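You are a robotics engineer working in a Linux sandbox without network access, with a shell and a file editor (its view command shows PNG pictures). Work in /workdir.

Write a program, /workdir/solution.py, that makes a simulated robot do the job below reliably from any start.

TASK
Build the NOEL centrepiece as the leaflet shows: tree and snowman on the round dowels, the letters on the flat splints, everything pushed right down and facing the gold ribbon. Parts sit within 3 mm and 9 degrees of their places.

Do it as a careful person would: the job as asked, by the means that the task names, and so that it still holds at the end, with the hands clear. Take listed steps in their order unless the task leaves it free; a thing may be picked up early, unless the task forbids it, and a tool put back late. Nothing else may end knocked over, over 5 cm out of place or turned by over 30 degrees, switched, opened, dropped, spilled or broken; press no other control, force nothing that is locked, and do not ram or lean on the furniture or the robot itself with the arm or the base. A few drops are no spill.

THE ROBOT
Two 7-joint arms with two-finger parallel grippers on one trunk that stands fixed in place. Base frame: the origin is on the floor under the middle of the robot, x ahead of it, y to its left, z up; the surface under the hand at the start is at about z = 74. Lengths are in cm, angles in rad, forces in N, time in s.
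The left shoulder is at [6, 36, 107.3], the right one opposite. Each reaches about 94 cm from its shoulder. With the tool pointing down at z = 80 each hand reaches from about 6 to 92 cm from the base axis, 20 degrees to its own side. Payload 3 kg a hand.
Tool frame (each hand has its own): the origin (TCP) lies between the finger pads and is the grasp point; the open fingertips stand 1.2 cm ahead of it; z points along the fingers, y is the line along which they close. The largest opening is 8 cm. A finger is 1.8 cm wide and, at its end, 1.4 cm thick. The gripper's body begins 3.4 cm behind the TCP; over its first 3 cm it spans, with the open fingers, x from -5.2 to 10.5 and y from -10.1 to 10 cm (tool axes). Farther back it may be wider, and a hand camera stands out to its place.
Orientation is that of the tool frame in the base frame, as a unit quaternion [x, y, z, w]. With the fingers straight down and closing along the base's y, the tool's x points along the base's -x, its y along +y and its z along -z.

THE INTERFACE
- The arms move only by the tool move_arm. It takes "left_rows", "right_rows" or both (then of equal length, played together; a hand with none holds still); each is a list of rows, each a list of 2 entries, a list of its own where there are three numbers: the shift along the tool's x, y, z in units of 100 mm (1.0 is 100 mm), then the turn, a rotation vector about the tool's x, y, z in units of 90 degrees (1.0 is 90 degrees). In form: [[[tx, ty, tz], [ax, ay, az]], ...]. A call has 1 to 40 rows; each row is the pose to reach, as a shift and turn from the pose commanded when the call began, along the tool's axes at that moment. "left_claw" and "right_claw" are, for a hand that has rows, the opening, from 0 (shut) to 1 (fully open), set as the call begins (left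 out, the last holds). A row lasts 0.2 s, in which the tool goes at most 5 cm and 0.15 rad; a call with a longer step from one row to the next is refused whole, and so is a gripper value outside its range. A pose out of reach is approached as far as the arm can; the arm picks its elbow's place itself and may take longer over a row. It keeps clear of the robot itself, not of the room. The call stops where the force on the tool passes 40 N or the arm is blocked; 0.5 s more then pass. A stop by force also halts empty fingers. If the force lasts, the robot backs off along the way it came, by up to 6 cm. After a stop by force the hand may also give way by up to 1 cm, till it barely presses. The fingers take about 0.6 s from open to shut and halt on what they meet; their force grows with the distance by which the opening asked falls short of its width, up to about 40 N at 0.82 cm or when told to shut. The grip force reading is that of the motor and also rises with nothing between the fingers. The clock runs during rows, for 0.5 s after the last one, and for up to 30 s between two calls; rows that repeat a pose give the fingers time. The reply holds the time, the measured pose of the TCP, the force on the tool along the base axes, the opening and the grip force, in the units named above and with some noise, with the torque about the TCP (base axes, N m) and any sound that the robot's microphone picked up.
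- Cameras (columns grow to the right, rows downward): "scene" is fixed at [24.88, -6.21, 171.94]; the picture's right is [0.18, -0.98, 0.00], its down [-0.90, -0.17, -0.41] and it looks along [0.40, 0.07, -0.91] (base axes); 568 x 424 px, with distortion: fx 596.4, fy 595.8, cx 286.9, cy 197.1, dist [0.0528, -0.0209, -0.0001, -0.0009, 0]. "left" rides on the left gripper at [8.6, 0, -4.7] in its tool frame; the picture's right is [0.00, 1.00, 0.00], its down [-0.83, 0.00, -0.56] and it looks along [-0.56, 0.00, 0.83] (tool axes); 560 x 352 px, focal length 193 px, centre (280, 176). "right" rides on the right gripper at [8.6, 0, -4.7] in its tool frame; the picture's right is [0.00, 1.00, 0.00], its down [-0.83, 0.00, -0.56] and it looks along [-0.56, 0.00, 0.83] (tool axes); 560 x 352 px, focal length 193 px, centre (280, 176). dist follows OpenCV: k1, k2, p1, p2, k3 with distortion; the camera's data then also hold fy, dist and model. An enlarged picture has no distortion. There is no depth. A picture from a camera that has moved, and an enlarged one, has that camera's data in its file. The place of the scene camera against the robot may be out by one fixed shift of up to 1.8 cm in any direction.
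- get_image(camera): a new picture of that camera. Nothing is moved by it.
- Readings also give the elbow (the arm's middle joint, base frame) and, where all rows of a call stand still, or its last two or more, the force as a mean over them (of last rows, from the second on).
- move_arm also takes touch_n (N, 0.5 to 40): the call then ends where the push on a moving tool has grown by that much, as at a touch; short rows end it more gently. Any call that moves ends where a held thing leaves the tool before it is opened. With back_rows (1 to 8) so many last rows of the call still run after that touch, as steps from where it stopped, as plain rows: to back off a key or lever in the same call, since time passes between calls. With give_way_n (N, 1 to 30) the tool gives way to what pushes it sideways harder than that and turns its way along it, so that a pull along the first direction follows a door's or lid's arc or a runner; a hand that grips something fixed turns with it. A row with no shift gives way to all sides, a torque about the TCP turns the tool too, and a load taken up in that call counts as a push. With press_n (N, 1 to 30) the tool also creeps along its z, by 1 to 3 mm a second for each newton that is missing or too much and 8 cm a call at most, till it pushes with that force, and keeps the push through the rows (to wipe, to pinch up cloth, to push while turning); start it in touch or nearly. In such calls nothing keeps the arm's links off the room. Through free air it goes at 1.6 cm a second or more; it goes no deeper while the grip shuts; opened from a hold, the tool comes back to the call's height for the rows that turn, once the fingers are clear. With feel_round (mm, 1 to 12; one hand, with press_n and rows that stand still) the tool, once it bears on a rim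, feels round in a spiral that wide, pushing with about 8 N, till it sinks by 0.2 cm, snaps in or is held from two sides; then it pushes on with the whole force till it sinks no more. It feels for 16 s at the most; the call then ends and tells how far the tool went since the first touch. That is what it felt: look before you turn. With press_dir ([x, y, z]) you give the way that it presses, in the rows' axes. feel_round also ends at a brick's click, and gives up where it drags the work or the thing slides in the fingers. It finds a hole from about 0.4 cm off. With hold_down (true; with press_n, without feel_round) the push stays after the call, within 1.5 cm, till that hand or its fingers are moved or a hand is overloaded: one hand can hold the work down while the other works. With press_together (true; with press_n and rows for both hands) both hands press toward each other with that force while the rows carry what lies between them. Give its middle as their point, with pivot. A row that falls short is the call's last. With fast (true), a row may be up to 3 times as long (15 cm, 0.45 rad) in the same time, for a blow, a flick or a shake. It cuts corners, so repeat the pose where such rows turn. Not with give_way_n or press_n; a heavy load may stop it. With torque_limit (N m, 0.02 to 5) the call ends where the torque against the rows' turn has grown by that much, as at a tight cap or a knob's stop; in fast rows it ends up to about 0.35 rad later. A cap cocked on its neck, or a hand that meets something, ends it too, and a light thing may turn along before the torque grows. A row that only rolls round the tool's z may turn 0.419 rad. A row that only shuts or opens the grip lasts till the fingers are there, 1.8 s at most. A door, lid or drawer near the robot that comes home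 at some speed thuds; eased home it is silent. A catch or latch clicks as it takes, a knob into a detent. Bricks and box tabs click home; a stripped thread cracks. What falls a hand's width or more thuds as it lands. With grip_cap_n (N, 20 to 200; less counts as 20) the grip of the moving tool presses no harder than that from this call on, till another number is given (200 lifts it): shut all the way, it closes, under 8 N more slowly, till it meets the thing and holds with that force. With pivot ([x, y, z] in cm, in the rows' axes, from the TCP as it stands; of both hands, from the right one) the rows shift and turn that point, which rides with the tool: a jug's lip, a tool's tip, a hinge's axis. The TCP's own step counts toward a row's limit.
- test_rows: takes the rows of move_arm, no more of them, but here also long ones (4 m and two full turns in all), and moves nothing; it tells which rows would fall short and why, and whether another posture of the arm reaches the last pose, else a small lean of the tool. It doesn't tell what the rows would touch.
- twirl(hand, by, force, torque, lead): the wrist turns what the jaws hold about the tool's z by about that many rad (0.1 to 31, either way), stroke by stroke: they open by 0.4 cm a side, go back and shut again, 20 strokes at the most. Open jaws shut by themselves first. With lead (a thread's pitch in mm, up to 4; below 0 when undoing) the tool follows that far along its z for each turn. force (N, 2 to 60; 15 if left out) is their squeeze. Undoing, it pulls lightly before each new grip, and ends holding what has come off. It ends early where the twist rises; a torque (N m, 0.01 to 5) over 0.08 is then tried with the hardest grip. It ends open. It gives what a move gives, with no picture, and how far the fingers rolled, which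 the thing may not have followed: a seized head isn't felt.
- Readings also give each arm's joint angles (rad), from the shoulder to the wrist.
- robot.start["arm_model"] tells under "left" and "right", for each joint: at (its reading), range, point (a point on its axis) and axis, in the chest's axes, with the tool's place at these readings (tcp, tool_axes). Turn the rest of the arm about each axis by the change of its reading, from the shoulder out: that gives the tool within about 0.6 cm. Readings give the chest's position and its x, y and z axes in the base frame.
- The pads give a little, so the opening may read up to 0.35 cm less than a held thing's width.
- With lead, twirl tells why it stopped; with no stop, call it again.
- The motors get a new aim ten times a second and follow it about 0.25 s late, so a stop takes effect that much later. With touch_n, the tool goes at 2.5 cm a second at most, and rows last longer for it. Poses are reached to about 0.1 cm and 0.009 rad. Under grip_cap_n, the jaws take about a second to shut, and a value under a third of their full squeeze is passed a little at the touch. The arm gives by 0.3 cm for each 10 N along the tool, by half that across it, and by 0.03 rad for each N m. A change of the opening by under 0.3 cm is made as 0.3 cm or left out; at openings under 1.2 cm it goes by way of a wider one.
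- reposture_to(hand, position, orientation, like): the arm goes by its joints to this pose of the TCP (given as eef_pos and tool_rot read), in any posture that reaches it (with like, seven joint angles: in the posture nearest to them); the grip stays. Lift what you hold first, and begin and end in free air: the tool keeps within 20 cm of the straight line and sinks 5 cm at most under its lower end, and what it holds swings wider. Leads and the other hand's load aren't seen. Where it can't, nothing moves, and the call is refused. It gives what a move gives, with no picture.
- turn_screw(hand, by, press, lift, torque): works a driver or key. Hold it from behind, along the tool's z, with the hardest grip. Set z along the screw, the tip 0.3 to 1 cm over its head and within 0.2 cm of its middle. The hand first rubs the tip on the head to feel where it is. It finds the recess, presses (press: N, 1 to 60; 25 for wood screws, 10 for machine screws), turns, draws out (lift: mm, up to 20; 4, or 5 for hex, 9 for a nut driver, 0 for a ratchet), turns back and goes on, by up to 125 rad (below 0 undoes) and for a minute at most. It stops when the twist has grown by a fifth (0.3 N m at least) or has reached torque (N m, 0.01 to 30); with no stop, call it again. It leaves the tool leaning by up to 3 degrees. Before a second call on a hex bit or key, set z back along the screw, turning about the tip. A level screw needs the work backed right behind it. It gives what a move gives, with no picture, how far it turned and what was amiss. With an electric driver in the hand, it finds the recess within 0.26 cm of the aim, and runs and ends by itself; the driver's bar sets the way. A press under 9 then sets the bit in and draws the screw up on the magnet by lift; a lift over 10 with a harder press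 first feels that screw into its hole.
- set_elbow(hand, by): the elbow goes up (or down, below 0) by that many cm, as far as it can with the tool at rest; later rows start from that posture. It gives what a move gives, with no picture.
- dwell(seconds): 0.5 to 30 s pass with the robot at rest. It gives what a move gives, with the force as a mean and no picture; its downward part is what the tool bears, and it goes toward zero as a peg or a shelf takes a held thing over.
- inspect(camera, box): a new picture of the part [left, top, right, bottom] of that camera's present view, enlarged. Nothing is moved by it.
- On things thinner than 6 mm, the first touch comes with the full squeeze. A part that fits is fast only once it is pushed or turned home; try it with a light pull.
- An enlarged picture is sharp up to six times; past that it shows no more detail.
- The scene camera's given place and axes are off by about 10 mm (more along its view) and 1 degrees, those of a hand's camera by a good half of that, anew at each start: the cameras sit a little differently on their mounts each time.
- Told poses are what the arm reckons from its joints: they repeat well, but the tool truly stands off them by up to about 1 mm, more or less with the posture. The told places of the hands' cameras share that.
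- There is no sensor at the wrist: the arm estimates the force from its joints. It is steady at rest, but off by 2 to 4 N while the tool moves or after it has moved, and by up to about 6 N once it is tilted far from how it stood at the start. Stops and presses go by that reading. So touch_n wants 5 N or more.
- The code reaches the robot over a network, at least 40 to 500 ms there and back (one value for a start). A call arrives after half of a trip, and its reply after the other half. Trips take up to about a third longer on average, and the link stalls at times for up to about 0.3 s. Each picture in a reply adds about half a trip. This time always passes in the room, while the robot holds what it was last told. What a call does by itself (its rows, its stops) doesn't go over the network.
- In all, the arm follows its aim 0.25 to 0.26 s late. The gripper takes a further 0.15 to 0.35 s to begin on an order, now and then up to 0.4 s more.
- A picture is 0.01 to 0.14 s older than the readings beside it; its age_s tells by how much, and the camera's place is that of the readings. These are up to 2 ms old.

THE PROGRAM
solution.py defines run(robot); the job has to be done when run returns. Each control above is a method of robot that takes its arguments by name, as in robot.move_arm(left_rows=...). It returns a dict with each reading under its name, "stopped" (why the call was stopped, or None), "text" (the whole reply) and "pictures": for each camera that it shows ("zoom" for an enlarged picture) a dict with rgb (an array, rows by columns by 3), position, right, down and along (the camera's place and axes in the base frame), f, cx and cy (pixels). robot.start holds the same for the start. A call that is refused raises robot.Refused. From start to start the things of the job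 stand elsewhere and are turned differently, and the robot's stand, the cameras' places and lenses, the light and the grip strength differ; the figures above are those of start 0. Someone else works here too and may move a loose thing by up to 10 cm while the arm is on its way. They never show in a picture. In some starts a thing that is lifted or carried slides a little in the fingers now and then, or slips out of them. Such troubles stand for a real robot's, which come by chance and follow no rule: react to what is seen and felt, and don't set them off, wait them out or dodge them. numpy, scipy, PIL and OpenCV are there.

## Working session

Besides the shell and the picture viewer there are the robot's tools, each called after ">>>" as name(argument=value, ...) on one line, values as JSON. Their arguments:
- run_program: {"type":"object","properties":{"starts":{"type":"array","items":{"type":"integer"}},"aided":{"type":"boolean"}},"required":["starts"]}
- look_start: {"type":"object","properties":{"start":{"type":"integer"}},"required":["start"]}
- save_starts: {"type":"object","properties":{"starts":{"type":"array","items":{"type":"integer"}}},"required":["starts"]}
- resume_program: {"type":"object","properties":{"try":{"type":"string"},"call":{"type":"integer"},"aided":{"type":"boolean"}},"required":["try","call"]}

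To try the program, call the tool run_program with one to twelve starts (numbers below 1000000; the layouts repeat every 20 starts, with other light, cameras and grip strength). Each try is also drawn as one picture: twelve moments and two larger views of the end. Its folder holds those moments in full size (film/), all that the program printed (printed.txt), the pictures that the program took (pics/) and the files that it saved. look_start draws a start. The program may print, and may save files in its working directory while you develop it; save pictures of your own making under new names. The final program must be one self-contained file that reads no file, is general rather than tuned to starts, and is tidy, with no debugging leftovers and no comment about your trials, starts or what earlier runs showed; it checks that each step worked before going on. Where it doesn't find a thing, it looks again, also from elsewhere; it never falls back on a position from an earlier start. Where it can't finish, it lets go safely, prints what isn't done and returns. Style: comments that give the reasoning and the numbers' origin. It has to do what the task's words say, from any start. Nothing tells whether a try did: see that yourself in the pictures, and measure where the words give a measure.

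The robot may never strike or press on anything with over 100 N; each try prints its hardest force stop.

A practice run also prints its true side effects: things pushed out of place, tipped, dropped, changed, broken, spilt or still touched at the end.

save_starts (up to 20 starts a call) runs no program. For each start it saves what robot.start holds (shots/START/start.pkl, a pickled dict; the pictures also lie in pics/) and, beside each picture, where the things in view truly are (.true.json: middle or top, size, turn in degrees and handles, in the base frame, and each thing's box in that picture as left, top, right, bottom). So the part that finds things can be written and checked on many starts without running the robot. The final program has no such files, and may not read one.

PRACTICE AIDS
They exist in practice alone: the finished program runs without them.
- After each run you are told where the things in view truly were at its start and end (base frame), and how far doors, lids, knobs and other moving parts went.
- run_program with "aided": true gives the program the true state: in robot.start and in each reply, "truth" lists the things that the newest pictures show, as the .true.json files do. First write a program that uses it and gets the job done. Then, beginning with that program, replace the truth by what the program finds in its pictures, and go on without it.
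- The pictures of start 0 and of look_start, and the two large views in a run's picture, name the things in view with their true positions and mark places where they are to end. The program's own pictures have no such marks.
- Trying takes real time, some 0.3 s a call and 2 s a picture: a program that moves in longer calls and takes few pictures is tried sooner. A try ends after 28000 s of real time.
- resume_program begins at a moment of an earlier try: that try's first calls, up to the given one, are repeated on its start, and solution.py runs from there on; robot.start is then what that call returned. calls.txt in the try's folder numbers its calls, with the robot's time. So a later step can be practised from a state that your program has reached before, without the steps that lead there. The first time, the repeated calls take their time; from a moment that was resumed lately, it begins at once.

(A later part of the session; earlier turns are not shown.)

```bash
cd /workdir; cat dev/src/a_head.py dev/src/e_bench.py
```

```text
"""Builds the NOEL centrepiece in the leaflet's order."""
import contextlib
import copy
import itertools
from collections import namedtuple

import cv2
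import numpy as np
from scipy import linalg, ndimage
from scipy.optimize import least_squares
from scipy.spatial import ConvexHull, KDTree
from scipy.spatial.transform import Rotation

# ---------------------------------------------------------------- geometry
# Lengths are in cm. A pose is a 4 x 4 matrix.

EX, EY, EZ = np.eye(3)


def unit(v):
    return np.asarray(v, float) / max(np.linalg.norm(v), 1e-12)


def turn(rotvec):
    return Rotation.from_rotvec(np.asarray(rotvec, float)).as_matrix()


def rotvec_of(matrix):
    return Rotation.from_matrix(matrix[:3, :3]).as_rotvec()


def pose(place=(0, 0, 0), axes=None):
    result = np.eye(4)
    result[:3, 3] = place
    if axes is not None:
        result[:3, :3] = axes
    return result


def squared(p):
    """The pose with its axes made square again, after rounding or many products."""
    return pose(p[:3, 3], turn(rotvec_of(p)))


def inverse(p):
    return pose(-p[:3, :3].T @ p[:3, 3], p[:3, :3].T)


def apply(p, points):
    return np.asarray(points, float) @ p[:3, :3].T + p[:3, 3]


def shifted(p, shift):
    return pose(p[:3, 3] + np.asarray(shift, float), p[:3, :3])


def at_height(p, z):
    return shifted(p, EZ * (z - p[2, 3]))


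def wrap(angle):
    return (angle + np.pi) % (2 * np.pi) - np.pi


def swing(a, b):
    """The shortest turn, as a rotation vector, that takes direction a to direction b."""
    axis = np.cross(a, b)
    if np.linalg.norm(axis) < 1e-9:
        axis = np.cross(a, EX if abs(a[0]) < 0.9 else EY) * 1e-9
    return unit(axis) * np.arctan2(np.linalg.norm(axis), np.dot(a, b))


def tilt_of(p):
    """How far a part's own z leans from upright."""
    return np.arccos(np.clip(p[2, 2], -1, 1))


def yaw_of(p):
    """A part's turn about the vertical, once its lean is taken out."""
    upright = turn(swing(p[:3, 2], EZ)) @ p[:3, :3]
    return np.arctan2(upright[1, 0], upright[0, 0])


def gap(a, b):
    """The distance and the angle between two poses."""
    return np.linalg.norm(a[:3, 3] - b[:3, 3]), np.linalg.norm(rotvec_of(a[:3, :3] @ b[:3, :3].T))
# ---------------------------------------------------------------- what is on the table

UPRIGHT = [np.eye(3)]
LEANING = UPRIGHT + turns_about_z(turn(EX * 0.42), 8)  # a flat part may lie across the board's edge
ALL_ROUND = np.arange(24) * np.pi / 12
ACROSS, ALONG = (np.pi / 2, -np.pi / 2), (0, np.pi)  # closing on a part's front and back, or on its sides
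PITCHES = np.radians((0, 12, -12, 24, -24, 36, -36, 48, -48, 58, -58))
HOLE_DEPTH = 2.1
MOST_TURN = 0.15  # the task's 9 degrees, less what a fit may be out

Grip = namedtuple("Grip", "tool width shut cost")  # the tool's pose in the part's frame


def grips(point, bearings, width, squash=None, cost=0.0, facing=0.0, pitches=PITCHES, short=0.0):
    """Ways to close across a width with the pads' middle at a point of a part, or so far short of it.
    Foam is squashed by so much; without a squash the jaws shut with their least force. Facing
    is the cost of a camera that can't see the part's front."""
    found = []
    for bearing, pitch in itertools.product(bearings, pitches):
        axes = turn(EZ * bearing) @ turn(EY * pitch) @ DOWN
        found.append(Grip(pose(point - (PAD_MIDDLE + short) * axes[:, 2], axes), width, width - squash if squash else 0,
                          cost + facing * (1 - np.cos(bearing)) / 2))
    return found


def any_way(point, bearings, width, squash=None, cost=0.0, short=0.0):
    """Grips from all round their closing line, for a part that has fallen. Where it lies aslant,
    one finger would reach the ground first, so there are also some with just the fingertips."""
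    return [grip for less in (0, 0.4)
            for grip in grips(point, bearings, width, squash, cost + 2 * less, pitches=ALL_ROUND, short=short + less)]


def along_line(point, line, *details):
    """The same for a closing line that need not be level in the part's frame."""
    return [grip._replace(tool=pose(point, turn(swing(EY, line))) @ grip.tool) for grip in any_way(np.zeros(3), (0,), *details)]


class Thing:
    """Something to be found in the pictures. Its pose is None as long as that is unknown."""

    def __init__(self, name, shape, stances):
        self.name, self.shape, self.stances = name, shape, stances
        self.pose = self.last_place = None
        self.mirages = []  # places where it seemed to be, until a closer look

    def place(self):
        """Where its middle is, or was last."""
        return self.last_place if self.pose is None else apply(self.pose, self.shape.middle)

    def lose(self):
        self.last_place, self.pose = self.place(), None


class Part(Thing):
    """A piece of the kit. Its seat is in the plinth's frame, on a peg or in a hole. It fits in
    that many turns (symmetry), and may be let go that far over its seat to slide down (slide).
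    Its grips serve to seat it, its spare grips only to take it up and pass it on."""

    def __init__(self, name, shape, stances, symmetry, holds, spares, seat, peg=None, slide=0.0, foam=True):
        super().__init__(name, shape, stances)
        self.symmetry, self.grips, self.spares, self.seat = symmetry, holds, spares, np.asarray(seat, float)
        self.peg, self.slide, self.foam = peg, slide, foam
        self.height, self.ball = shape.corners[:, 2].max(), shape.paint == "white"
        # How far it travels from its first touch of the peg or the hole to its seat.
        self.depth = peg.seat[2] + peg.height - self.seat[2] if peg else HOLE_DEPTH
        self.done = self.moved = False
        self.most_turn = 0.07 if self.ball else 0.11  # later work may turn it, and bar the way to a ball
        self.origin = None  # where it last stood on the board
        self.steps = self.aims = 0

    def turns(self, placed):
        """The poses that look the same as this one."""
        return [pose(placed[:3, 3], placed[:3, :3] @ axes) for axes in turns_about_z(np.eye(3), self.symmetry)]

    def end_for_end(self, placed):
        """A stick looks the same that way round, too."""
        return placed @ pose(EZ * self.height, turn(EY * np.pi))

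    def forgo(self, grip):
        """Drops a grip that has failed; there are many like it."""
        self.grips, self.spares = ([other for other in group if other is not grip] for group in (self.grips, self.spares))

    def doubt(self, grip):
        """Makes all grips dearer that are turned like one that came to grief, so that a fault doesn't repeat itself."""
        self.grips, self.spares = ([other._replace(cost=other.cost + 0.4 * (gap(other.tool, grip.tool)[1] < 0.1))
                                    for other in group] for group in (self.grips, self.spares))

    def fallen(self):
        return tilt_of(self.pose) > (0.3 if self.ball else 0.6)


def tier(name, shape, level, dowel):
    # The pads have to reach the rim, which is only 0.7 high. A deep squash squeezes big round
    # parts out sideways, so these get about 3 N. The palm meets the dowel before the lower tiers
    # are down: once they are 1.5 cm on, they slide the rest.
    width = 2 * shape.corners[:, 0].max()
    squash = min(0.18 * width, 0.8) if width > 3 else None
    holds = grips(EZ * 1.2, ALL_ROUND, width, squash) + grips(EZ * 1.45, ALL_ROUND, width, squash, 0.5)
    spares = any_way(EZ * 0.1, ALL_ROUND, width, squash or 0.5)
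    return Part(name, shape, LEANING, 24, holds, spares, HOLES[0] + EZ * level, dowel, slide=7.3 - level)


def ball(name, shape, level, dowel, slide):
    """A ball is held across its middle. Fallen, any line through it will do that misses its flat ends."""
    middle, width = shape.pieces[0].middle, 2 * shape.corners[:, 1].max()
    # The squeeze turns it to the nearest eighth of a turn from its front. With another part on it,
    # only the fingertips get at it, from far aside: that will do to turn it.
    holds = [grip for k, bearing in enumerate(ALL_ROUND) for cost, pitches, short in ((0, PITCHES, 0), (5, PITCHES[-2:], 0.8))
             for grip in grips(middle, [bearing], width, 1.0, cost + 2 * (k % 3 > 0), 0.8, pitches, short)]
    spares = [grip for line in spiral(80) if abs(line[2]) < 0.8 for grip in along_line(middle, line, width, 1.0)]
    if shape is HEAD:  # the nose has to be between the pads, or beside them
        holds, spares = ([grip for grip in group if abs(grip.tool[0, 1]) < 0.72 or abs(grip.tool[0, 0]) > 0.55]
                         for group in (holds, spares))
    return Part(name, shape, UPRIGHT, 1, holds, spares, HOLES[1] + EZ * level, dowel, slide=slide)


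def letter(name, shape, symmetry, splint, tops, sides):
    """A letter is seated by its faces at one of its tops. Its slot is only a fifth wider than the splint,
    so the squash has to be slight. Under whole pads the foam then yields at 2 N and creeps out; with its
    top edge on the pads it keeps its shape, and is held with 5 N. By its sides (middle, height, width)
    it holds only with a squash that shortens its slot too much, unless they are close together."""
    holds = [grip for u in tops for z in (5.6, 5.9) for grip in grips((0, -u, z), ACROSS, 2.0, 0.15, 0.2 * abs(u) + z - 5.6)]
    inside = shape.core[np.unique(shape.core[:, 1:].round(), axis=0, return_index=True)[1]]
    spares = [grip for _, y, z in inside if z < 3 for grip in any_way((0, y, z), ACROSS, 2.0, 0.6)]
    spares += [grip for u in tops for line in (EZ, -EZ) for grip in along_line((0, -u, 3.1), line, 6.2, 0.85, 0.6, 0.3)]
    for u, z, width in sides:
        holds += grips((0, -u, z), ALONG, width, 0.15, 0.6) if width < 3 else []
        spares += any_way((0, -u, z), ALONG, width, 0.85 if width > 3 else 0.45, 0.3, short=0.3)
    stances = turns_about_z(np.eye(3), 30 // symmetry, 2 * np.pi / symmetry)
    return Part(name, shape, stances, symmetry, holds, spares, splint.seat + EZ * HOLE_DEPTH, splint)


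def stick(name, shape, symmetry, holds, heights, hole, slide):
    """Where it lies, the fingertips stop over it and feel the rest of their way down."""
    spares = [grip for z in heights for bearings, width in zip((ACROSS, ALONG), np.ptp(shape.corners, axis=0))
              for grip in grips(EZ * z, bearings, width, pitches=ACROSS, short=1.05)]
    return Part(name, shape, [], symmetry, holds, spares, hole - EZ * HOLE_DEPTH, slide=slide, foam=False)


def kit():
    """The parts in the leaflet's order. Among the splints and the letters that is free: the palm
    has no room beside the snowman, so the splint and the letter there are held by their sides,
    which needs an empty rack for the one and no neighbour for the other."""
    dowels = [stick(f"the {name}'s dowel", DOWEL, 24, grips(EZ * 8.8, ALL_ROUND, 0.6), (3.5, 5, 2), hole, 0.5)
              for name, hole in zip(("tree", "snowman"), HOLES)]
    splint_holds = grips(EZ * 3.0, ACROSS, 0.3) + grips(EZ * 3.0, ALONG, 0.8, cost=0.8)
    n, o, e, l = (stick(f"the {name}'s splint", SPLINT, 2, splint_holds, (0.4,), hole, 0.6)
                  for name, hole in zip("NOEL", HOLES[2:]))
    tiers = [tier(f"the {size} tier", shape, 2 * k, dowels[0])
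             for k, (size, shape) in enumerate(zip(("largest", "large", "small", "smallest"), TIERS))]
    star = Part("the star", STAR, turns_about_z(np.eye(3), 12, np.pi), 2,
                [grip for y, z in ((0, 3.2), (0, 3.7), (0.7, 3.4), (-0.7, 3.4))
                 for grip in grips((0, y, z), ACROSS, 1.0, cost=abs(y) + z - 3.2)],
                any_way(EZ * 0.7, np.add.outer(ALONG, (0, 0.1, -0.1)).ravel(), 2.24, short=0.35) + any_way(EZ * 0.2, ACROSS, 2.0, cost=0.3),
                HOLES[0] + EZ * 8, dowels[0], foam=False)
    body, head = ball("the body", BODY, 0, dowels[1], 4.0), ball("the head", HEAD, 4.5, dowels[1], 0.5)
    # The full squeeze would shrink the hat's hole to under 1 mm round the dowel's point; 3 N hold it well.
    # Pitched, a finger's corner would press on the brim from the lower hold.
    hat = Part("the hat", HAT, LEANING, 24,
               grips(EZ * 1.4, ALL_ROUND, 2.22, 0.35, pitches=[0]) + grips(EZ * 1.7, ALL_ROUND, 2.22, 0.35, 0.2),
               any_way(EZ * -0.25, ALL_ROUND, 3.4, 0.7) + any_way(EZ * 1.6, ALL_ROUND, 2.22, cost=0.2),
               HOLES[1] + EZ * 8, dowels[1])
    return [*dowels, *tiers, star, body, head, hat, o, n, e, l,
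            letter("the N", LETTER_N, 1, n, (0, 3.6), ((1.8, 5.0, 5.1), (1.8, 1.5, 5.1))),
            letter("the L", LETTER_L, 1, l, (-1.4,), ((-1.4, 5.2, 1.6), (0, 0.75, 4.4), (-1.4, 2.6, 1.6))),
            letter("the O", LETTER_O, 2, o, (0, -0.8, 0.8), ((0, 4.0, 5.1), (0, 2.2, 5.1))),
            letter("the E", LETTER_E, 1, e, (0, -1.35, 1.35), ((0, 5.3, 4.5), (0, 0.75, 4.5)))]


def overlap(a, b):
    """Whether two (shape, pose) pairs claim the same room. A thin shape also fits just inside
    the edge of a thick one of its paint, as a splint does in its rack."""
    (one, here), (other, there) = a, b
    middle = apply(inverse(there) @ here, one.middle)
    if np.linalg.norm(middle - other.middle) > one.radius + other.radius:
        return False
    return (other.holds(apply(inverse(there) @ here, one.core)) or one.holds(apply(inverse(here) @ there, other.core))
            or len(one.pieces) == 1 and any(piece.paint == one.paint and piece.distance(middle) < 0.05 for piece in other.pieces))


class Bench:
    """Where everything stands, as last seen."""
    CELL = 0.3
    SURE = 0.45  # a shape is there if this share of its edges shows; chance gives up to about a third

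    def __init__(self, plinth):
        self.frame = pose(plinth[:3, 3], turn(EZ * yaw_of(plinth)))
        self.parts = kit()
        self.leaflet = Thing("the leaflet", LEAFLET, [turn(EZ * yaw) for yaw in np.radians(np.arange(-21, 22, 1.5))])
        stances = turns_about_z(np.eye(3), 18, np.pi)
        # Each rack with what it holds and where.
        self.racks = [(Thing("the dowels' rack", DOWEL_RACK, stances), DOWEL, (1.92, -1.92)),
                      (Thing("the splints' rack", SPLINT_RACK, stances), SPLINT, (-3.9, -1.3, 1.3, 3.9))]
        self.things = [self.leaflet, *(rack for rack, _, _ in self.racks), *self.parts]

    def solids(self, *but):
        """The shape and pose of all that is known."""
        return [(BOARD, self.frame), (PLINTH, self.frame)] + [
            (thing.shape, thing.pose) for thing in self.things if thing.pose is not None and thing not in but]

    def relief(self, *but):
        return Relief(self.solids(*but), self.frame[2, 3] + TABLE_TOP)

    def off_board(self, points):
        """How far points lie outside the board, seen from above; below 0 if they are over it."""
        return np.max(np.abs(apply(inverse(self.frame), points)[..., :2] - (3, 0)) - (15, 38), -1)

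    def cells(self, low, high, cell):
        """Points on the table, the board and the plinth, in a rectangle of the plinth's frame."""
        grid = np.mgrid[low[0]:high[0]:cell, low[1]:high[1]:cell, :1].reshape(3, -1).T
        off_board, off_plinth = self.off_board(apply(self.frame, grid)), np.max(np.abs(grid[:, :2]) - (6.2, 12.8), 1)
        levels = ((TABLE_TOP, off_board > -1), (BOARD_TOP, (off_board < 1) & (off_plinth > 0)), (0, off_plinth < 1))
        return apply(self.frame, np.vstack([grid[where] + EZ * z for z, where in levels]))

    def seat(self, part):
        return self.frame @ pose(part.seat)

    def loose(self, thing):
        """Whether a thing is known to stand free on the table."""
        return thing.stances and thing.pose is not None and not (thing in self.parts and self.threaded(thing))

    def loose_near(self, part, distance):
        return [other for other in self.parts
                if other is not part and self.loose(other) and np.linalg.norm(other.place() - part.place()) < distance]

    def turned(self, part):
        """How far a part is from facing the ribbon."""
        return min(abs(wrap(yaw_of(p) - yaw_of(self.frame))) for p in part.turns(part.pose)) if part.symmetry < 3 else 0

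    def threaded(self, part):
        """Whether a part is on its peg or in its hole. A letter that is back to front has to come off again."""
        x, y, z = apply(inverse(self.frame), part.pose[:3, 3]) - part.seat
        return (np.hypot(x, y) < 0.7 and -0.5 < z < part.depth - 0.2 and tilt_of(part.pose) < 0.35
                and (part.shape.paint != "red" or self.turned(part) < 1))

    def fit(self, thing, guess, views, **options):
        return fit(thing.shape, guess, views, self.solids(thing, self.leaflet)[1:], **options)

    def rests(self, shape, placed, relief):
        """Whether a shape lies on what is under it, with its weight between the points that bear."""
        points = apply(placed, shape.skin)
        gaps = points[:, 2] - relief.heights(points, 0.125)
        bearing = points[gaps < max(gaps.min(), -0.2) + 0.25] - points.mean(0)
        return gaps.min() < 0.5 and (bearing @ lathe([(1, 0)], 12).T).max(0).min() > -0.15

    def guesses(self, thing, cells, views):
        """Rough poses, in batches from the likely to the unlikely. A part that has gone from where it was
        may have fallen on any side, or against something, and seldom lands far off."""
        shape, standing = thing.shape, search(thing.shape, thing.stances, cells, views)
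        if thing not in self.parts or thing.last_place is None or thing.ball:
            yield standing
            return
        near = np.linalg.norm((cells - thing.last_place)[:, :2], axis=1) < 18
        lying = stances_on(resting_sides(shape), shape, thing.symmetry)
        yield standing + search(shape, lying, cells[near], views)
        yield search(shape, stances_on(spiral(80), shape, thing.symmetry), cells[near], views)
        yield search(shape, lying, cells[~near], views)

    def candidates(self, thing, cells, views):
        """Scored poses for a thing that clash with nothing known."""
        shape, relief, found = thing.shape, self.relief(), []
        for batch in self.guesses(thing, cells, views):
            for guess in batch:
                chosen = best_views(views, apply(guess, shape.middle))
                placed, score, seen = self.fit(thing, guess, chosen, spread=(0.5, 0.5, 0.5, 0.2, 0.2, 0.2))
                score -= 0.15 * (not self.rests(shape, placed, relief))
                if (score > self.SURE and seen > 3 * shape.radius
                        and not any(overlap((shape, placed), solid) for solid in self.solids())
                        and not any(np.linalg.norm(apply(placed, shape.middle) - place) < 1 for place in thing.mirages)):
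                    found.append((score, thing, placed))
            if any(entry[0] > 1.6 * self.SURE for entry in found):
                break
        return sorted(found, key=lambda entry: -entry[0])[:6]

    def find_leaflet(self, views):
        cells = self.cells((24, -20), (44, 20), 0.5)
        fits = [fit(LEAFLET, guess, views, reaches=(1, 0.6, 0.3, 0.2), spread=(1, 1, 0.1, 0.005, 0.005, 0.05))
                for guess in search(LEAFLET, self.leaflet.stances, cells, views, tile=40)]
        placed, score, _ = max(fits, key=lambda entry: entry[1], default=(None, 0, 0))
        if score > self.SURE:
            self.leaflet.pose = placed

    def find_in_racks(self, views):
        for rack, shape, places in self.racks:
            sticks = [part for part in self.parts if part.shape is shape]
            for guess in (rack.pose @ pose((0, y, 0)) for y in places if rack.pose is not None):
                missing = next((part for part in sticks if part.pose is None), None)
                if missing and not any(part.pose is not None and overlap((shape, guess), (shape, part.pose)) for part in sticks):
                    placed, score, _ = self.fit(missing, guess, best_views(views, apply(guess, shape.middle)),
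                                                spread=(0.1, 0.1, 0.1, 0.04, 0.04, 0.05), pivot=np.zeros(3))
                    if score > self.SURE:
                        missing.pose = placed

    def find_on_seats(self, views):
        """A part that was lost sight of may be on its seat after all."""
        for part in self.parts:
            if part.pose is None and part.last_place is not None and (not part.peg or part.peg.done):
                chosen = best_views(views, apply(self.seat(part), part.shape.middle))
                fits = [self.fit(part, shifted(self.seat(part), EZ * z), chosen, spread=(0.2, 0.2, 0.3, 0.05, 0.05, 0.15))
                        for z in np.arange(0, part.depth, 0.5)]
                placed, score, seen = max(fits, key=lambda entry: entry[1])
                if score > 1.3 * self.SURE and seen > 3 * part.shape.radius:
                    part.pose = self.refined(part, placed, chosen)[0]

    def find(self, views):
        """Looks for all that is missing. A small letter or tier also fits on a bigger one, so things of
        one paint are shared out among their candidates together."""
        if self.leaflet.pose is None:
            self.find_leaflet(views)
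        # Whatever moved one thing may have moved others. Past 35 cm a view is out by more than they may have.
        for thing in filter(self.loose, self.things[1:]):
            near = [view for view in best_views(views, thing.place()) if view.scale(thing.place()) > view.f / 35]
            self.refit(thing, near * (len(near) > 1), False)
        self.find_on_seats(views)
        self.find_in_racks(views)
        missing = [thing for thing in self.things[1:] if thing.pose is None and (thing.stances or thing.last_place is not None)]
        ground = self.cells((-18, -50), (32, 50), self.CELL)
        tops = np.c_[ground[:, :2], self.relief(self.leaflet).heights(ground)]  # what falls may land on another thing
        ground = np.vstack([ground, tops[tops[:, 2] > ground[:, 2] + 1]])
        for paint in dict.fromkeys(thing.shape.paint for thing in missing):
            cells = painted_cells(paint, ground, views, self.CELL, self.solids())
            options = [self.candidates(thing, cells, views) for thing in missing if thing.shape.paint == paint]
            shares = ([entry for entry in share if entry] for share in itertools.product(*([*o, None] for o in options)))
            for share in sorted(shares, key=lambda share: -sum(entry[0] for entry in share)):
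                if not any(overlap((a.shape, here), (b.shape, there))
                           for (_, a, here), (_, b, there) in itertools.combinations(share, 2)):
                    for _, thing, placed in share:
                        thing.pose = placed
                    break
        for thing in (thing for thing in missing if thing.pose is not None):
            thing.pose = self.settled(thing, self.refined(thing, thing.pose, best_views(views, thing.place()))[0])
        self.find_in_racks(views)

    def refined(self, thing, placed, views):
        """A pose that is nearly right, fitted closely, and its score."""
        def closely(guess):
            return self.fit(thing, guess, views, reaches=(0.25, 0.15, 0.1), spread=(0.2, 0.2, 0.2, 0.1, 0.1, 0.1), slack=0.03)[:2]

        shape = thing.shape
        if shape.paint == "red":  # half a turn out, a letter still fits with two thirds of its edges
            twins = [closely(placed @ pose(shape.middle, turn(half)) @ pose(-shape.middle)) for half in np.pi * np.eye(3)]
            placed = max((placed, closely(placed)[1] + 0.03), *twins, key=lambda entry: entry[1])[0]
        if shape.paint in ("white", "red"):  # a ball over its hole is on its dowel
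            placed = best_turn(shape, placed, views, self.solids(thing), np.hypot(*(placed - self.seat(thing))[:2, 3]) < 0.7)
        return closely(placed)

    @staticmethod
    def settled(thing, placed):
        """A thing that seems to lean by under 7 degrees stands upright. A round one that doesn't
        is taken to have its y axis level, as its grips are laid out from there."""
        if not thing.stances and placed[2, 2] < 0:
            placed = thing.end_for_end(placed)
        axes, up = placed[:3, :3], placed[:3, 2]
        if tilt_of(placed) < 0.12:
            axes = turn(EZ * yaw_of(placed))
        elif getattr(thing, "symmetry", 1) > 2:
            level = unit(np.cross(EZ, up + 1e-6 * EX))
            axes = np.c_[np.cross(level, up), level, up]
        return squared(pose(apply(placed, thing.shape.middle), axes) @ pose(-thing.shape.middle))

    def refit(self, thing, views, close=True):
        """Fits a thing where it last stood. Returns whether it is there; one that is hidden is taken to be."""
        placed, score, seen = self.fit(thing, thing.pose, views, spread=(0.3, 0.3, 0.07, 0.03, 0.03, 0.1), slack=0.02)
        if seen > 2 * thing.shape.radius:
            if score < 0.75 * self.SURE:
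                thing.lose()
            elif close or gap(placed, thing.pose)[0] > 0.3:
                thing.pose = placed
        return thing.pose is not None

    def faults(self, part):
        """What is wrong with a part's pose. A fit may be out by 2 mm, and nothing on its peg is as far off as 3."""
        off = apply(inverse(self.frame), part.place()) - part.seat - part.shape.middle
        return [text for text, wrong in (("not pushed down", abs(off[2]) > 0.3), ("off its place", np.hypot(*off[:2]) > 0.45),
                                         ("turned", self.turned(part) > part.most_turn), ("leaning", tilt_of(part.pose) > 0.14)) if wrong]
```

>>> run_program(starts=[97,98,99,100,101,102,103,104])

```text
start 97: the program ran to its end; ended at 1677 s after 1554 calls; force stops 0; side effects: none; picture: runs/057_start97/film.png
truly, at the start (base frame, cm): round bamboo dowel middle [59.1, 28.9, 80.4], turned -90.0 degrees; round bamboo dowel middle [59.1, 25.0, 80.4], turned -90.0 degrees; flat bamboo splint middle [39.3, 31.8, 76.5], turned -90.0 degrees; flat bamboo splint middle [39.3, 29.2, 76.5], turned -90.0 degrees; flat bamboo splint middle [39.3, 26.6, 76.5], turned -90.0 degrees; flat bamboo splint middle [39.3, 24.0, 76.5], turned -90.0 degrees; largest green tree tier middle [50.8, 19.0, 75.9], turned -90.0 degrees; large green tree tier middle [54.2, 26.0, 75.9], turned 86.0 degrees; small green tree tier middle [33.2, 32.3, 75.7], turned -131.0 degrees; smallest green tree tier middle [42.8, 18.8, 75.9], turned -90.0 degrees; gold tree star middle [46.0, 24.7, 77.1], turned -171.0 degrees; snowman body middle [71.9, -30.0, 76.2], turned -129.0 degrees; snowman head middle [58.7, -24.5, 76.6], turned -90.0 degrees; black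 snowman hat middle [62.6, -36.6, 75.9], turned 79.0 degrees; red letter n middle [46.9, -34.8, 78.0], turned 30.0 degrees; red letter o middle [38.1, -21.7, 78.0], turned -13.0 degrees
truly, at the end (base frame, cm): flat bamboo splint middle [42.3, 10.7, 77.2], turned -90.0 degrees; flat bamboo splint middle [42.2, -9.0, 77.2], turned 90.0 degrees; largest green tree tier middle [48.4, 7.2, 78.7], turned -101.0 degrees; large green tree tier middle [48.4, 7.2, 80.7], turned 30.0 degrees; small green tree tier middle [48.4, 7.2, 82.7], turned 45.0 degrees; smallest green tree tier middle [48.4, 7.2, 84.7], turned -75.0 degrees; gold tree star middle [48.4, 7.2, 87.9], turned 90.0 degrees; snowman body middle [48.4, -7.1, 79.9], turned -90.0 degrees; snowman head middle [47.9, -7.1, 83.9], turned -91.0 degrees; black snowman hat middle [48.4, -7.1, 86.7], turned 114.0 degrees; red letter n middle [42.3, 8.9, 80.8], turned -90.0 degrees; red letter o middle [42.2, 2.6, 80.8], turned -90.0 degrees; red letter e middle [42.3, -3.3, 80.8], turned -90.0 degrees; red letter l middle [42.2, -9.0, 80.8], turned -90.0 degrees
the L: it is not in the hand
The centrepiece is built.

start 98: the program ran to its end; ended at 1762 s after 1523 calls; force stops 0; side effects: none; picture: runs/057_start98/film.png
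truly, at the start (base frame, cm): round bamboo dowel middle [59.1, 23.9, 80.4], turned -90.0 degrees; round bamboo dowel middle [59.1, 20.0, 80.4], turned -90.0 degrees; flat bamboo splint middle [39.3, 26.8, 76.5], turned -90.0 degrees; flat bamboo splint middle [39.3, 24.2, 76.5], turned -90.0 degrees; flat bamboo splint middle [39.3, 21.6, 76.5], turned -90.0 degrees; flat bamboo splint middle [39.3, 19.0, 76.5], turned -90.0 degrees; largest green tree tier middle [50.8, 14.0, 75.9], turned -90.0 degrees; large green tree tier middle [45.3, 23.1, 75.9], turned 180.0 degrees; small green tree tier middle [33.2, 30.7, 75.7], turned -88.0 degrees; smallest green tree tier middle [42.8, 13.8, 75.9], turned -90.0 degrees; gold tree star middle [59.2, 12.0, 77.1], turned -90.0 degrees; snowman body middle [57.6, -18.1, 77.1], turned -165.0 degrees; snowman head middle [61.8, -30.7, 76.6], turned -173.0 degrees; black snowman hat middle [62.1, -36.9, 75.9], turned 167.0 degrees; red letter n middle [51.4, -34.4, 78.0], turned 173.0 degrees; red letter o middle [44.5, -27.9, 78.0], turned -12.0 degrees
truly, at the end (base frame, cm): largest green tree tier middle [48.4, 2.3, 78.7], turned -106.0 degrees; large green tree tier middle [48.4, 2.3, 80.7], turned 119.0 degrees; small green tree tier middle [48.4, 2.3, 82.7], turned 164.0 degrees; smallest green tree tier middle [48.4, 2.2, 84.7], turned -91.0 degrees; gold tree star middle [48.4, 2.2, 87.9], turned -91.0 degrees; snowman body middle [48.4, -12.1, 79.9], turned -90.0 degrees; snowman head middle [47.8, -12.1, 83.9], turned -90.0 degrees; black snowman hat middle [48.4, -12.1, 86.7], turned -148.0 degrees; red letter n middle [42.2, 3.9, 80.8], turned -90.0 degrees; red letter o middle [42.2, -2.4, 80.8],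 turned 90.0 degrees; red letter e middle [42.3, -8.4, 80.8], turned -90.0 degrees; red letter l middle [42.3, -14.1, 80.8], turned -90.0 degrees
the smallest tier: something has been moved
the body: it is turned
The centrepiece is built.

start 99: the program ran to its end; ended at 2905 s after 2075 calls; force stops 0; side effects: none; picture: runs/057_start99/film.png
truly, at the start (base frame, cm): round bamboo dowel middle [54.1, 28.9, 80.4], turned -90.0 degrees; round bamboo dowel middle [54.3, 25.1, 80.4], turned -90.0 degrees; flat bamboo splint middle [34.3, 31.8, 76.5], turned -90.0 degrees; flat bamboo splint middle [34.3, 29.2, 76.5], turned -90.0 degrees; flat bamboo splint middle [34.3, 26.6, 76.5], turned -90.0 degrees; flat bamboo splint middle [34.3, 24.0, 76.5], turned -90.0 degrees; largest green tree tier middle [45.8, 19.0, 75.9], turned -90.0 degrees; large green tree tier middle [39.4, 34.0, 75.9], turned 70.0 degrees; small green tree tier middle [27.8, 28.3, 75.6], turned 137.0 degrees; smallest green tree tier middle [37.7, 21.4, 75.9], turned -124.0 degrees; gold tree star middle [54.2, 17.0, 77.1], turned -90.0 degrees; snowman body middle [52.2, -11.5, 77.1], turned 28.0 degrees; snowman head middle [59.0, -34.7, 76.6], turned 33.0 degrees; black snowman hat middle [31.6, -30.2, 75.9], turned 177.0 degrees; red letter n middle [41.3, -31.1, 78.0], turned -134.0 degrees; red letter o middle [36.1, -23.3, 78.0], turned 174.0 degrees
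truly, at the end (base frame, cm): largest green tree tier middle [43.3, 7.2, 78.7], turned -105.0 degrees; large green tree tier middle [43.3, 7.2, 80.7], turned 115.0 degrees; small green tree tier middle [43.3, 7.2, 82.7], turned 43.0 degrees; smallest green tree tier middle [43.4, 7.2, 84.7], turned -166.0 degrees; gold tree star middle [43.4, 7.2, 87.9], turned -91.0 degrees; snowman body middle [43.4, -7.1, 79.9], turned -90.0 degrees; snowman head middle [42.8, -7.1, 83.9], turned -90.0 degrees; black snowman hat middle [43.3, -7.2, 86.7], turned 180.0 degrees; red letter n middle [37.2, 8.8, 80.8], turned -90.0 degrees; red letter o middle [37.2, 2.6, 80.8], turned 90.0 degrees; red letter e middle [37.2, -3.5, 80.8], turned -90.0 degrees; red letter l middle [37.2, -9.1, 80.8], turned -90.0 degrees
the O's splint: it won't go on
the O's splint: it is not on its seat
the E: it is not on its seat
The centrepiece is built.

start 100: the program ran to its end; ended at 1472 s after 1423 calls; force stops 0; side effects: none; picture: runs/057_start100/film.png
truly, at the start (base frame, cm): round bamboo dowel middle [74.1, 23.9, 80.4], turned -90.0 degrees; round bamboo dowel middle [74.3, 20.1, 80.4], turned -90.0 degrees; flat bamboo splint middle [54.3, 26.8, 76.5], turned -90.0 degrees; flat bamboo splint middle [54.3, 24.2, 76.5], turned -90.0 degrees; flat bamboo splint middle [54.3, 21.6, 76.5], turned -90.0 degrees; flat bamboo splint middle [54.3, 19.0, 76.5], turned -90.0 degrees; largest green tree tier middle [65.8, 14.0, 75.9], turned -90.0 degrees; large green tree tier middle [48.1, 20.3, 75.7], turned 165.0 degrees; small green tree tier middle [68.3, 23.6, 75.9], turned 31.0 degrees; smallest green tree tier middle [60.3, 19.5, 75.9],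 turned -107.0 degrees; gold tree star middle [74.2, 12.0, 77.1], turned -90.0 degrees; snowman body middle [74.2, -21.5, 77.1], turned -90.0 degrees; snowman head middle [67.8, -34.7, 76.6], turned 95.0 degrees; black snowman hat middle [63.3, -42.0, 75.9], turned 147.0 degrees; red letter n middle [60.4, -30.0, 78.0], turned 110.0 degrees; red letter o middle [56.3, -25.4, 78.0], turned -90.0 degrees
truly, at the end (base frame, cm): flat bamboo splint middle [57.2, -14.2, 77.2], turned -90.0 degrees; largest green tree tier middle [63.3, 2.1, 78.7], turned -108.0 degrees; large green tree tier middle [63.3, 2.1, 80.7], turned 105.0 degrees; small green tree tier middle [63.3, 2.1, 82.7], turned -22.0 degrees; smallest green tree tier middle [63.3, 2.1, 84.7], turned -138.0 degrees; gold tree star middle [63.3, 2.1, 87.9], turned -93.0 degrees; snowman body middle [63.3, -12.3, 79.9], turned -90.0 degrees; snowman head middle [62.8, -12.3, 83.9], turned -90.0 degrees; black snowman hat middle [63.4, -12.3, 86.7], turned 135.0 degrees; red letter n middle [57.2, 3.8, 80.8], turned -90.0 degrees; red letter o middle [57.2, -2.5, 80.8], turned -90.0 degrees; red letter e middle [57.2, -8.5, 80.8], turned -90.0 degrees; red letter l middle [57.1, -14.2, 80.8], turned -90.0 degrees
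The centrepiece is built.

start 101: the program ran to its end; ended at 1720 s after 1465 calls; force stops 0; side effects: none; picture: runs/057_start101/film.png
truly, at the start (base frame, cm): round bamboo dowel middle [54.1, 33.9, 80.4], turned -90.0 degrees; round bamboo dowel middle [54.1, 30.0, 80.4], turned -90.0 degrees; flat bamboo splint middle [34.3, 29.0, 76.5], turned -90.0 degrees; largest green tree tier middle [45.8, 24.0, 75.9], turned -90.0 degrees; large green tree tier middle [32.9, 43.8, 75.7], turned -178.0 degrees; small green tree tier middle [49.5, 40.6, 75.9], turned -52.0 degrees; smallest green tree tier middle [37.8, 23.8, 75.9], turned -90.0 degrees; gold tree star middle [54.2, 22.0, 77.1], turned -90.0 degrees; snowman body middle [53.7, -8.0, 77.1], turned -103.0 degrees; snowman head middle [42.7, -31.7, 76.6], turned -169.0 degrees; black snowman hat middle [30.4, -24.0, 75.9], turned 77.0 degrees; red letter n middle [45.9, -26.3, 78.0], turned 2.0 degrees; red letter o middle [36.3, -15.4, 78.0], turned -90.0 degrees; red letter e middle [33.8, -32.0, 78.0], turned 1.0 degrees; red letter l middle [46.1, -14.4, 78.0], turned 158.0 degrees; centrepiece leaflet middle [74.5, 1.9, 87.3], turned -78.0 degrees
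truly, at the end (base frame, cm): largest green tree tier middle [43.4, 12.3, 78.7], turned -109.0 degrees; large green tree tier middle [43.4, 12.3, 80.7], turned -170.0 degrees; small green tree tier middle [43.4, 12.3, 82.7], turned -75.0 degrees; smallest green tree tier middle [43.4, 12.3, 84.7], turned -120.0 degrees; gold tree star middle [43.4, 12.3, 87.9], turned -91.0 degrees; snowman body middle [43.4, -2.1, 79.9], turned -90.0 degrees; snowman head middle [42.8, -2.1, 83.9], turned -90.0 degrees; black snowman hat middle [43.4, -2.1, 86.7], turned 90.0 degrees; red letter n middle [37.2, 13.9, 80.8], turned -90.0 degrees; red letter o middle [37.2, 7.6, 80.8], turned -90.0 degrees; red letter e middle [37.3, 1.6, 80.8], turned -90.0 degrees; red letter l middle [37.2, -4.1, 80.8], turned -90.0 degrees
The centrepiece is built.

start 102: the program ran to its end; ended at 2318 s after 1467 calls; force stops 0; side effects: none; picture: runs/057_start102/film.png
truly, at the start (base frame, cm): round bamboo dowel middle [59.1, 18.9, 80.4], turned -90.0 degrees; round bamboo dowel middle [59.1, 15.0, 80.4], turned -90.0 degrees; largest green tree tier middle [50.8, 9.0, 75.9], turned -90.0 degrees; large green tree tier middle [50.8, 17.0, 75.9], turned -90.0 degrees; small green tree tier middle [34.0, 22.7, 75.9], turned -115.0 degrees; smallest green tree tier middle [42.8, 8.8, 75.9], turned -90.0 degrees; gold tree star middle [59.2, 7.0, 77.1], turned -90.0 degrees; snowman body middle [57.5, -28.0, 77.1], turned -166.0 degrees; snowman head middle [44.6, -39.7, 76.6], turned -12.0 degrees; black snowman hat middle [61.9, -39.1, 75.9], turned 73.0 degrees; red letter n middle [52.6, -44.1, 78.0], turned 139.0 degrees; red letter o middle [43.1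, -33.2, 78.0], turned -147.0 degrees; red letter e middle [35.9, -44.2, 78.0], turned -106.0 degrees; red letter l middle [53.8, -34.3, 78.0], turned -16.0 degrees; centrepiece leaflet middle [78.0, -2.0, 87.3], turned -86.0 degrees; white foam plinth middle [45.8, -10.0, 76.3], turned -90.0 degrees
truly, at the end (base frame, cm): flat bamboo splint middle [42.2, -7.4, 77.2], turned -90.0 degrees; flat bamboo splint middle [42.2, 0.7, 77.2], turned -90.0 degrees; flat bamboo splint middle [42.2, -19.0, 77.2], turned -90.0 degrees; largest green tree tier middle [48.4, -2.8, 78.7], turned -101.0 degrees; large green tree tier middle [48.4, -2.8, 80.7], turned -109.0 degrees; small green tree tier middle [48.4, -2.8, 82.7], turned -160.0 degrees; smallest green tree tier middle [48.4, -2.8, 84.7], turned -90.0 degrees; gold tree star middle [48.4, -2.8, 87.9], turned -89.0 degrees; snowman body middle [48.4, -17.1, 79.9], turned -90.0 degrees; snowman head middle [47.9, -17.1, 83.9], turned -90.0 degrees; black snowman hat middle [48.4, -17.1, 86.7], turned -135.0 degrees; red letter n middle [22.0, -0.6, 5.6], turned 103.0 degrees; red letter o middle [43.1, -33.2, 78.0], turned -147.0 degrees; red letter e middle [35.9, -44.2, 78.0], turned -106.0 degrees; red letter l middle [53.8, -34.3, 78.0], turned -16.0 degrees
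the N: stopped in row 11 (right hand): the held thing left the tool; the commanded pose is now the measured one
Not done: the N, the L, the O, the E

start 103: the program ran to its end; ended at 1870 s after 1674 calls; force stops 1, the hardest at 40 N; side effects: none; picture: runs/057_start103/film.png
truly, at the start (base frame, cm): round bamboo dowel middle [74.1, 33.9, 80.4], turned -90.0 degrees; round bamboo dowel middle [74.3, 30.1, 80.4], turned -90.0 degrees; largest green tree tier middle [65.8, 24.0, 75.9], turned -90.0 degrees; large green tree tier middle [77.1, 40.0, 75.9], turned 179.0 degrees; small green tree tier middle [49.9, 31.8, 75.9], turned 159.0 degrees; smallest green tree tier middle [57.5, 25.7, 75.9], turned -25.0 degrees; gold tree star middle [74.2, 22.0, 77.1], turned -90.0 degrees; snowman body middle [75.4, -7.6, 77.1], turned 138.0 degrees; snowman head middle [56.0, -22.4, 76.6], turned 146.0 degrees; black snowman hat middle [70.5, -27.1, 75.9], turned -113.0 degrees; red letter n middle [64.8, -24.4, 78.0], turned -90.0 degrees; red letter o middle [56.3, -15.4, 78.0], turned -90.0 degrees; red letter e middle [58.9, -31.8, 78.0], turned -113.0 degrees; red letter l middle [62.9, -18.6, 78.0], turned 155.0 degrees; white foam plinth middle [60.8, 5.0, 76.3], turned -90.0 degrees; centrepiece work board middle [63.8, 5.0, 75.6], turned -90.0 degrees
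truly, at the end (base frame, cm): largest green tree tier middle [63.4, 12.2, 78.7], turned -107.0 degrees; large green tree tier middle [63.4, 12.2, 80.7], turned 160.0 degrees; small green tree tier middle [63.4, 12.2, 82.7], turned -76.0 degrees; smallest green tree tier middle [63.4, 12.2, 84.7], turned -31.0 degrees; gold tree star middle [63.4, 12.2, 87.9], turned -91.0 degrees; snowman body middle [63.5, -2.1, 79.9], turned -90.0 degrees; snowman head middle [62.9, -2.1, 83.9], turned -90.0 degrees; black snowman hat middle [63.5, -2.1, 86.7], turned -128.0 degrees; red letter n middle [57.2, 13.9, 80.8], turned -90.0 degrees; red letter o middle [57.3, 7.6, 80.8], turned -89.0 degrees; red letter e middle [57.3, 1.6, 80.8], turned -90.0 degrees; red letter l middle [57.3, -4.0, 80.8], turned -90.0 degrees
the small tier: it has moved
the smallest tier: it has moved
the head: it is turned
the L: it is not in the hand
The centrepiece is built.

start 104: the program ran to its end; ended at 2149 s after 1563 calls; force stops 0; side effects: none; picture: runs/057_start104/film.png
truly, at the start (base frame, cm): round bamboo dowel middle [59.1, 18.9, 80.4], turned -90.0 degrees; round bamboo dowel middle [59.1, 15.0, 80.4], turned -90.0 degrees; largest green tree tier middle [50.8, 9.0, 75.9], turned -90.0 degrees; large green tree tier middle [34.9, 27.8, 75.9], turned 79.0 degrees; small green tree tier middle [33.3, -0.6, 75.7], turned -169.0 degrees; smallest green tree tier middle [42.8, 8.8, 75.9], turned -90.0 degrees; gold tree star middle [62.3, 13.7, 77.1], turned 97.0 degrees; snowman body middle [68.3, -35.5, 76.2], turned -165.0 degrees; snowman head middle [54.7, -34.7, 76.6], turned -124.0 degrees; black snowman hat middle [60.2, -46.2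, 75.9], turned 101.0 degrees; red letter n middle [49.2, -43.6, 78.0], turned 164.0 degrees; red letter o middle [43.5, -29.1, 78.0], turned -63.0 degrees; red letter e middle [35.9, -46.1, 78.0], turned 28.0 degrees; red letter l middle [50.8, -27.9, 78.0], turned 93.0 degrees; white foam plinth middle [45.8, -10.0, 76.3], turned -90.0 degrees; centrepiece work board middle [48.8, -10.0, 75.6], turned -90.0 degrees
truly, at the end (base frame, cm): flat bamboo splint middle [42.3, -7.4, 77.2], turned -90.0 degrees; flat bamboo splint middle [42.2, 0.7, 77.2], turned -90.0 degrees; flat bamboo splint middle [42.2, -19.0, 77.2], turned -90.0 degrees; largest green tree tier middle [48.4, -2.8, 78.7], turned -107.0 degrees; large green tree tier middle [48.4, -2.8, 80.7], turned 49.0 degrees; small green tree tier middle [48.4, -2.8, 82.7], turned 64.0 degrees; smallest green tree tier middle [48.4, -2.8, 84.7], turned -91.0 degrees; gold tree star middle [48.4, -2.8, 87.9], turned 89.0 degrees; snowman body middle [48.4, -17.1, 79.9], turned -90.0 degrees; snowman head middle [47.9, -17.1, 83.9], turned -90.0 degrees; black snowman hat middle [48.4, -17.1, 86.7], turned 149.0 degrees; red letter n middle [42.3, -1.1, 80.8], turned -90.0 degrees; red letter o middle [42.3, -7.4, 80.8], turned -90.0 degrees; red letter e middle [42.3, -13.3, 80.8], turned -90.0 degrees; red letter l middle [42.2, -19.0, 80.8], turned -90.0 degrees
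The centrepiece is built.
```

```bash
cd /workdir; cat dev/lg.sh; grep -n "BUILD 14" runs/057_start102/log.txt; awk '/BUILD 14/{f=1} f' runs/057_start102/log.txt | cut -c1-260 | head -50
```

```text
#!/bin/bash
# compact log view: lg.sh RUN from to
grep -v "   test" /workdir/runs/$1/log.txt | awk -v a=${2:-0} -v b=${3:-99999} '$1>=a && $1<=b {$2=""; print}' | grep -v "refit.*True" | sed 's/ seen [0-9]* / /; s/ F \[.*//; s/ q \[.*//; s/ \+/ /g; s/\[ /[/g' | cut -c1-180
240:1059  1427 == BUILD 14 the N
1059  1427 == BUILD 14 the N
1062  1437    untwist left [-0.12 -0.63 -0.29  2.26 -0.17  1.5  -0.34]
1064  1437 PICK the N right cost 0.79 w 2.0 open 3.4 at [0.  0.  5.6] from [ 58.9 -44.   78. ] yaw 45 to [ 57.6 -42.8  74.9] yaw -45 lean [ 0. -0.] rise 0.00 q [-0.12 -0.64 -0.28  2.26 -0.16  1.49 -0.34]
1068  1442    refit the N True [143] sc 0.98 seen 31 d [ 0.04 -0.04  0.02] r [-0.2  0.1 -0.1] n1
1071  1447    refit the N True [144] sc 0.98 seen 27 d [-0.01  0.03  0.01] r [-0.1 -0.  -0. ] n1
1072  1450    STOP row 4 (right hand): the held thing left the tool [] [57.69, -45.2, 80.77] [1.2, -1.5, 0.5]
1082  1464    close 1.85 True 1.98 5.4
1083  1464    hand w 1.98 N 5.4 rel [0.03 0.02 0.04] [ 0.  -0.3 -0.2] [145] sc 0.99 seen 21 n 1 z 80.85 F [ 0.8 -1.8 -1.4]
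1086  1468    hand w 1.98 N 5.5 rel [0.04 0.03 0.04] [ 0.  -0.3 -0.2] [146] sc 0.99 seen 21 n 1 z 83.87 F [ 0.5 -0.8 -2.2]
1091  1474    hand w 1.98 N 5.5 rel [0.05 0.03 0.03] [ 0.1 -0.3 -0.1] [147] sc 0.99 seen 21 n 1 z 82.29 F [-1.  -0.6  0.2]
1093  1478    let go w 1.98 4.5 F [-0.2 -0.1  2.6] foot [-0.05 -0.04  0.06]
1111  1508   study the N (array([ 58.8, -44. ,  78. ]), 'up', array([0., 0., 1.]), 'yaw 45') [148] sc 0.93 seen 179 d [-0.07 -0.01  0.05] r [-0.  -0.1 -0. ] n5
1112  1508 PICK the N right cost 1.93 w 2.0 open 3.4 at [0.  0.  5.6] from [ 58.8 -44.   78. ] yaw 135 to [42.2  0.6 77.7] yaw 90 lean [-24.   0.] rise 0.00 q [ 0.47  0.34 -0.56  2.29  0.33  0.58  1.06]
1116  1518    refit the N True [149] sc 0.99 seen 20 d [-0.06  0.05 -0.  ] r [-0.2 -0.2  0. ] n1
1119  1524    refit the N True [150] sc 0.96 seen 19 d [-0.02  0.02 -0.02] r [ 0. -0.  0.] n1
1132  1542    close 1.85 True 1.98 6.0
1133  1542    hand w 1.98 N 6.0 rel [-0.2   0.02  0.06] [-0.   0.1 -0.1] [151] sc 0.99 seen 14 n 1 z 80.88 F [ 0.2 -0.4 -0.7]
1136  1546    hand w 1.98 N 5.9 rel [-0.2   0.02  0.06] [-0.1  0.1 -0.1] [152] sc 0.98 seen 14 n 1 z 83.86 F [ 0.4 -1.6 -2.1]
1138  1550    STOP row 11 (right hand): the held thing left the tool [] [45.79, -16.37, 95.29] [0.3, -1.9, -0.2]
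1141  1553    sight MISHAP 
1141  1553   MISHAP sight stopped in row 11 (right hand): the held thing left the tool; the commanded pose is now the measured one
1141  1553   MISHAP insert stopped in row 11 (right hand): the held thing left the tool; the commanded pose is now the measured one
1141  1553   MISHAP step stopped in row 11 (right hand): the held thing left the tool; the commanded pose is now the measured one
1179  1599 find: missing ['the N'] found [] cpu 76
1182  1636    untwist right [-0.12 -0.64 -0.29  2.26 -0.16  1.49 -0.35]
1206  1659 find: missing ['the N'] found [] cpu 71
1209  1697    untwist left [-0.12 -0.63 -0.28  2.26 -0.17  1.5  -0.34]
1233  1720 find: missing ['the N'] found [] cpu 81
1257  1777 find: missing ['the N'] found [] cpu 60
1281  1840 find: missing ['the N'] found [] cpu 77
1284  1882    untwist right [-0.12 -0.64 -0.29  2.26 -0.16  1.49 -0.35]
1308  1910 find: missing ['the N'] found [] cpu 26
1311  1950    untwist left [-0.12 -0.63 -0.28  2.26 -0.17  1.5  -0.34]
1335  1972 find: missing ['the N'] found [] cpu 67
1359  2034 find: missing ['the N'] found [] cpu 82
1362  2077    untwist right [-0.12 -0.63 -0.29  2.26 -0.17  1.5  -0.34]
1386  2101 find: missing ['the N'] found [] cpu 65
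1389  2138    untwist right [-0.12 -0.63 -0.29  2.26 -0.17  1.49 -0.34]
1413  2162 find: missing ['the N'] found [] cpu 80
1416  2199    untwist left [-0.12 -0.63 -0.28  2.26 -0.17  1.5  -0.34]
1440  2223 find: missing ['the N'] found [] cpu 98
1464  2280 find: missing ['the N'] found [] cpu 60
1467  2317    untwist right [-0.12 -0.63 -0.29  2.26 -0.17  1.49 -0.34]
1467  2317 END cpu 953 real 2069 MB 304 {'move_arm': (521, 533), 'get_image': (19, 9), 'test_rows': (289, 146), 'inspect': (496, 204), 'dwell': (129, 65), 'reposture_to': (13, 9)}
```

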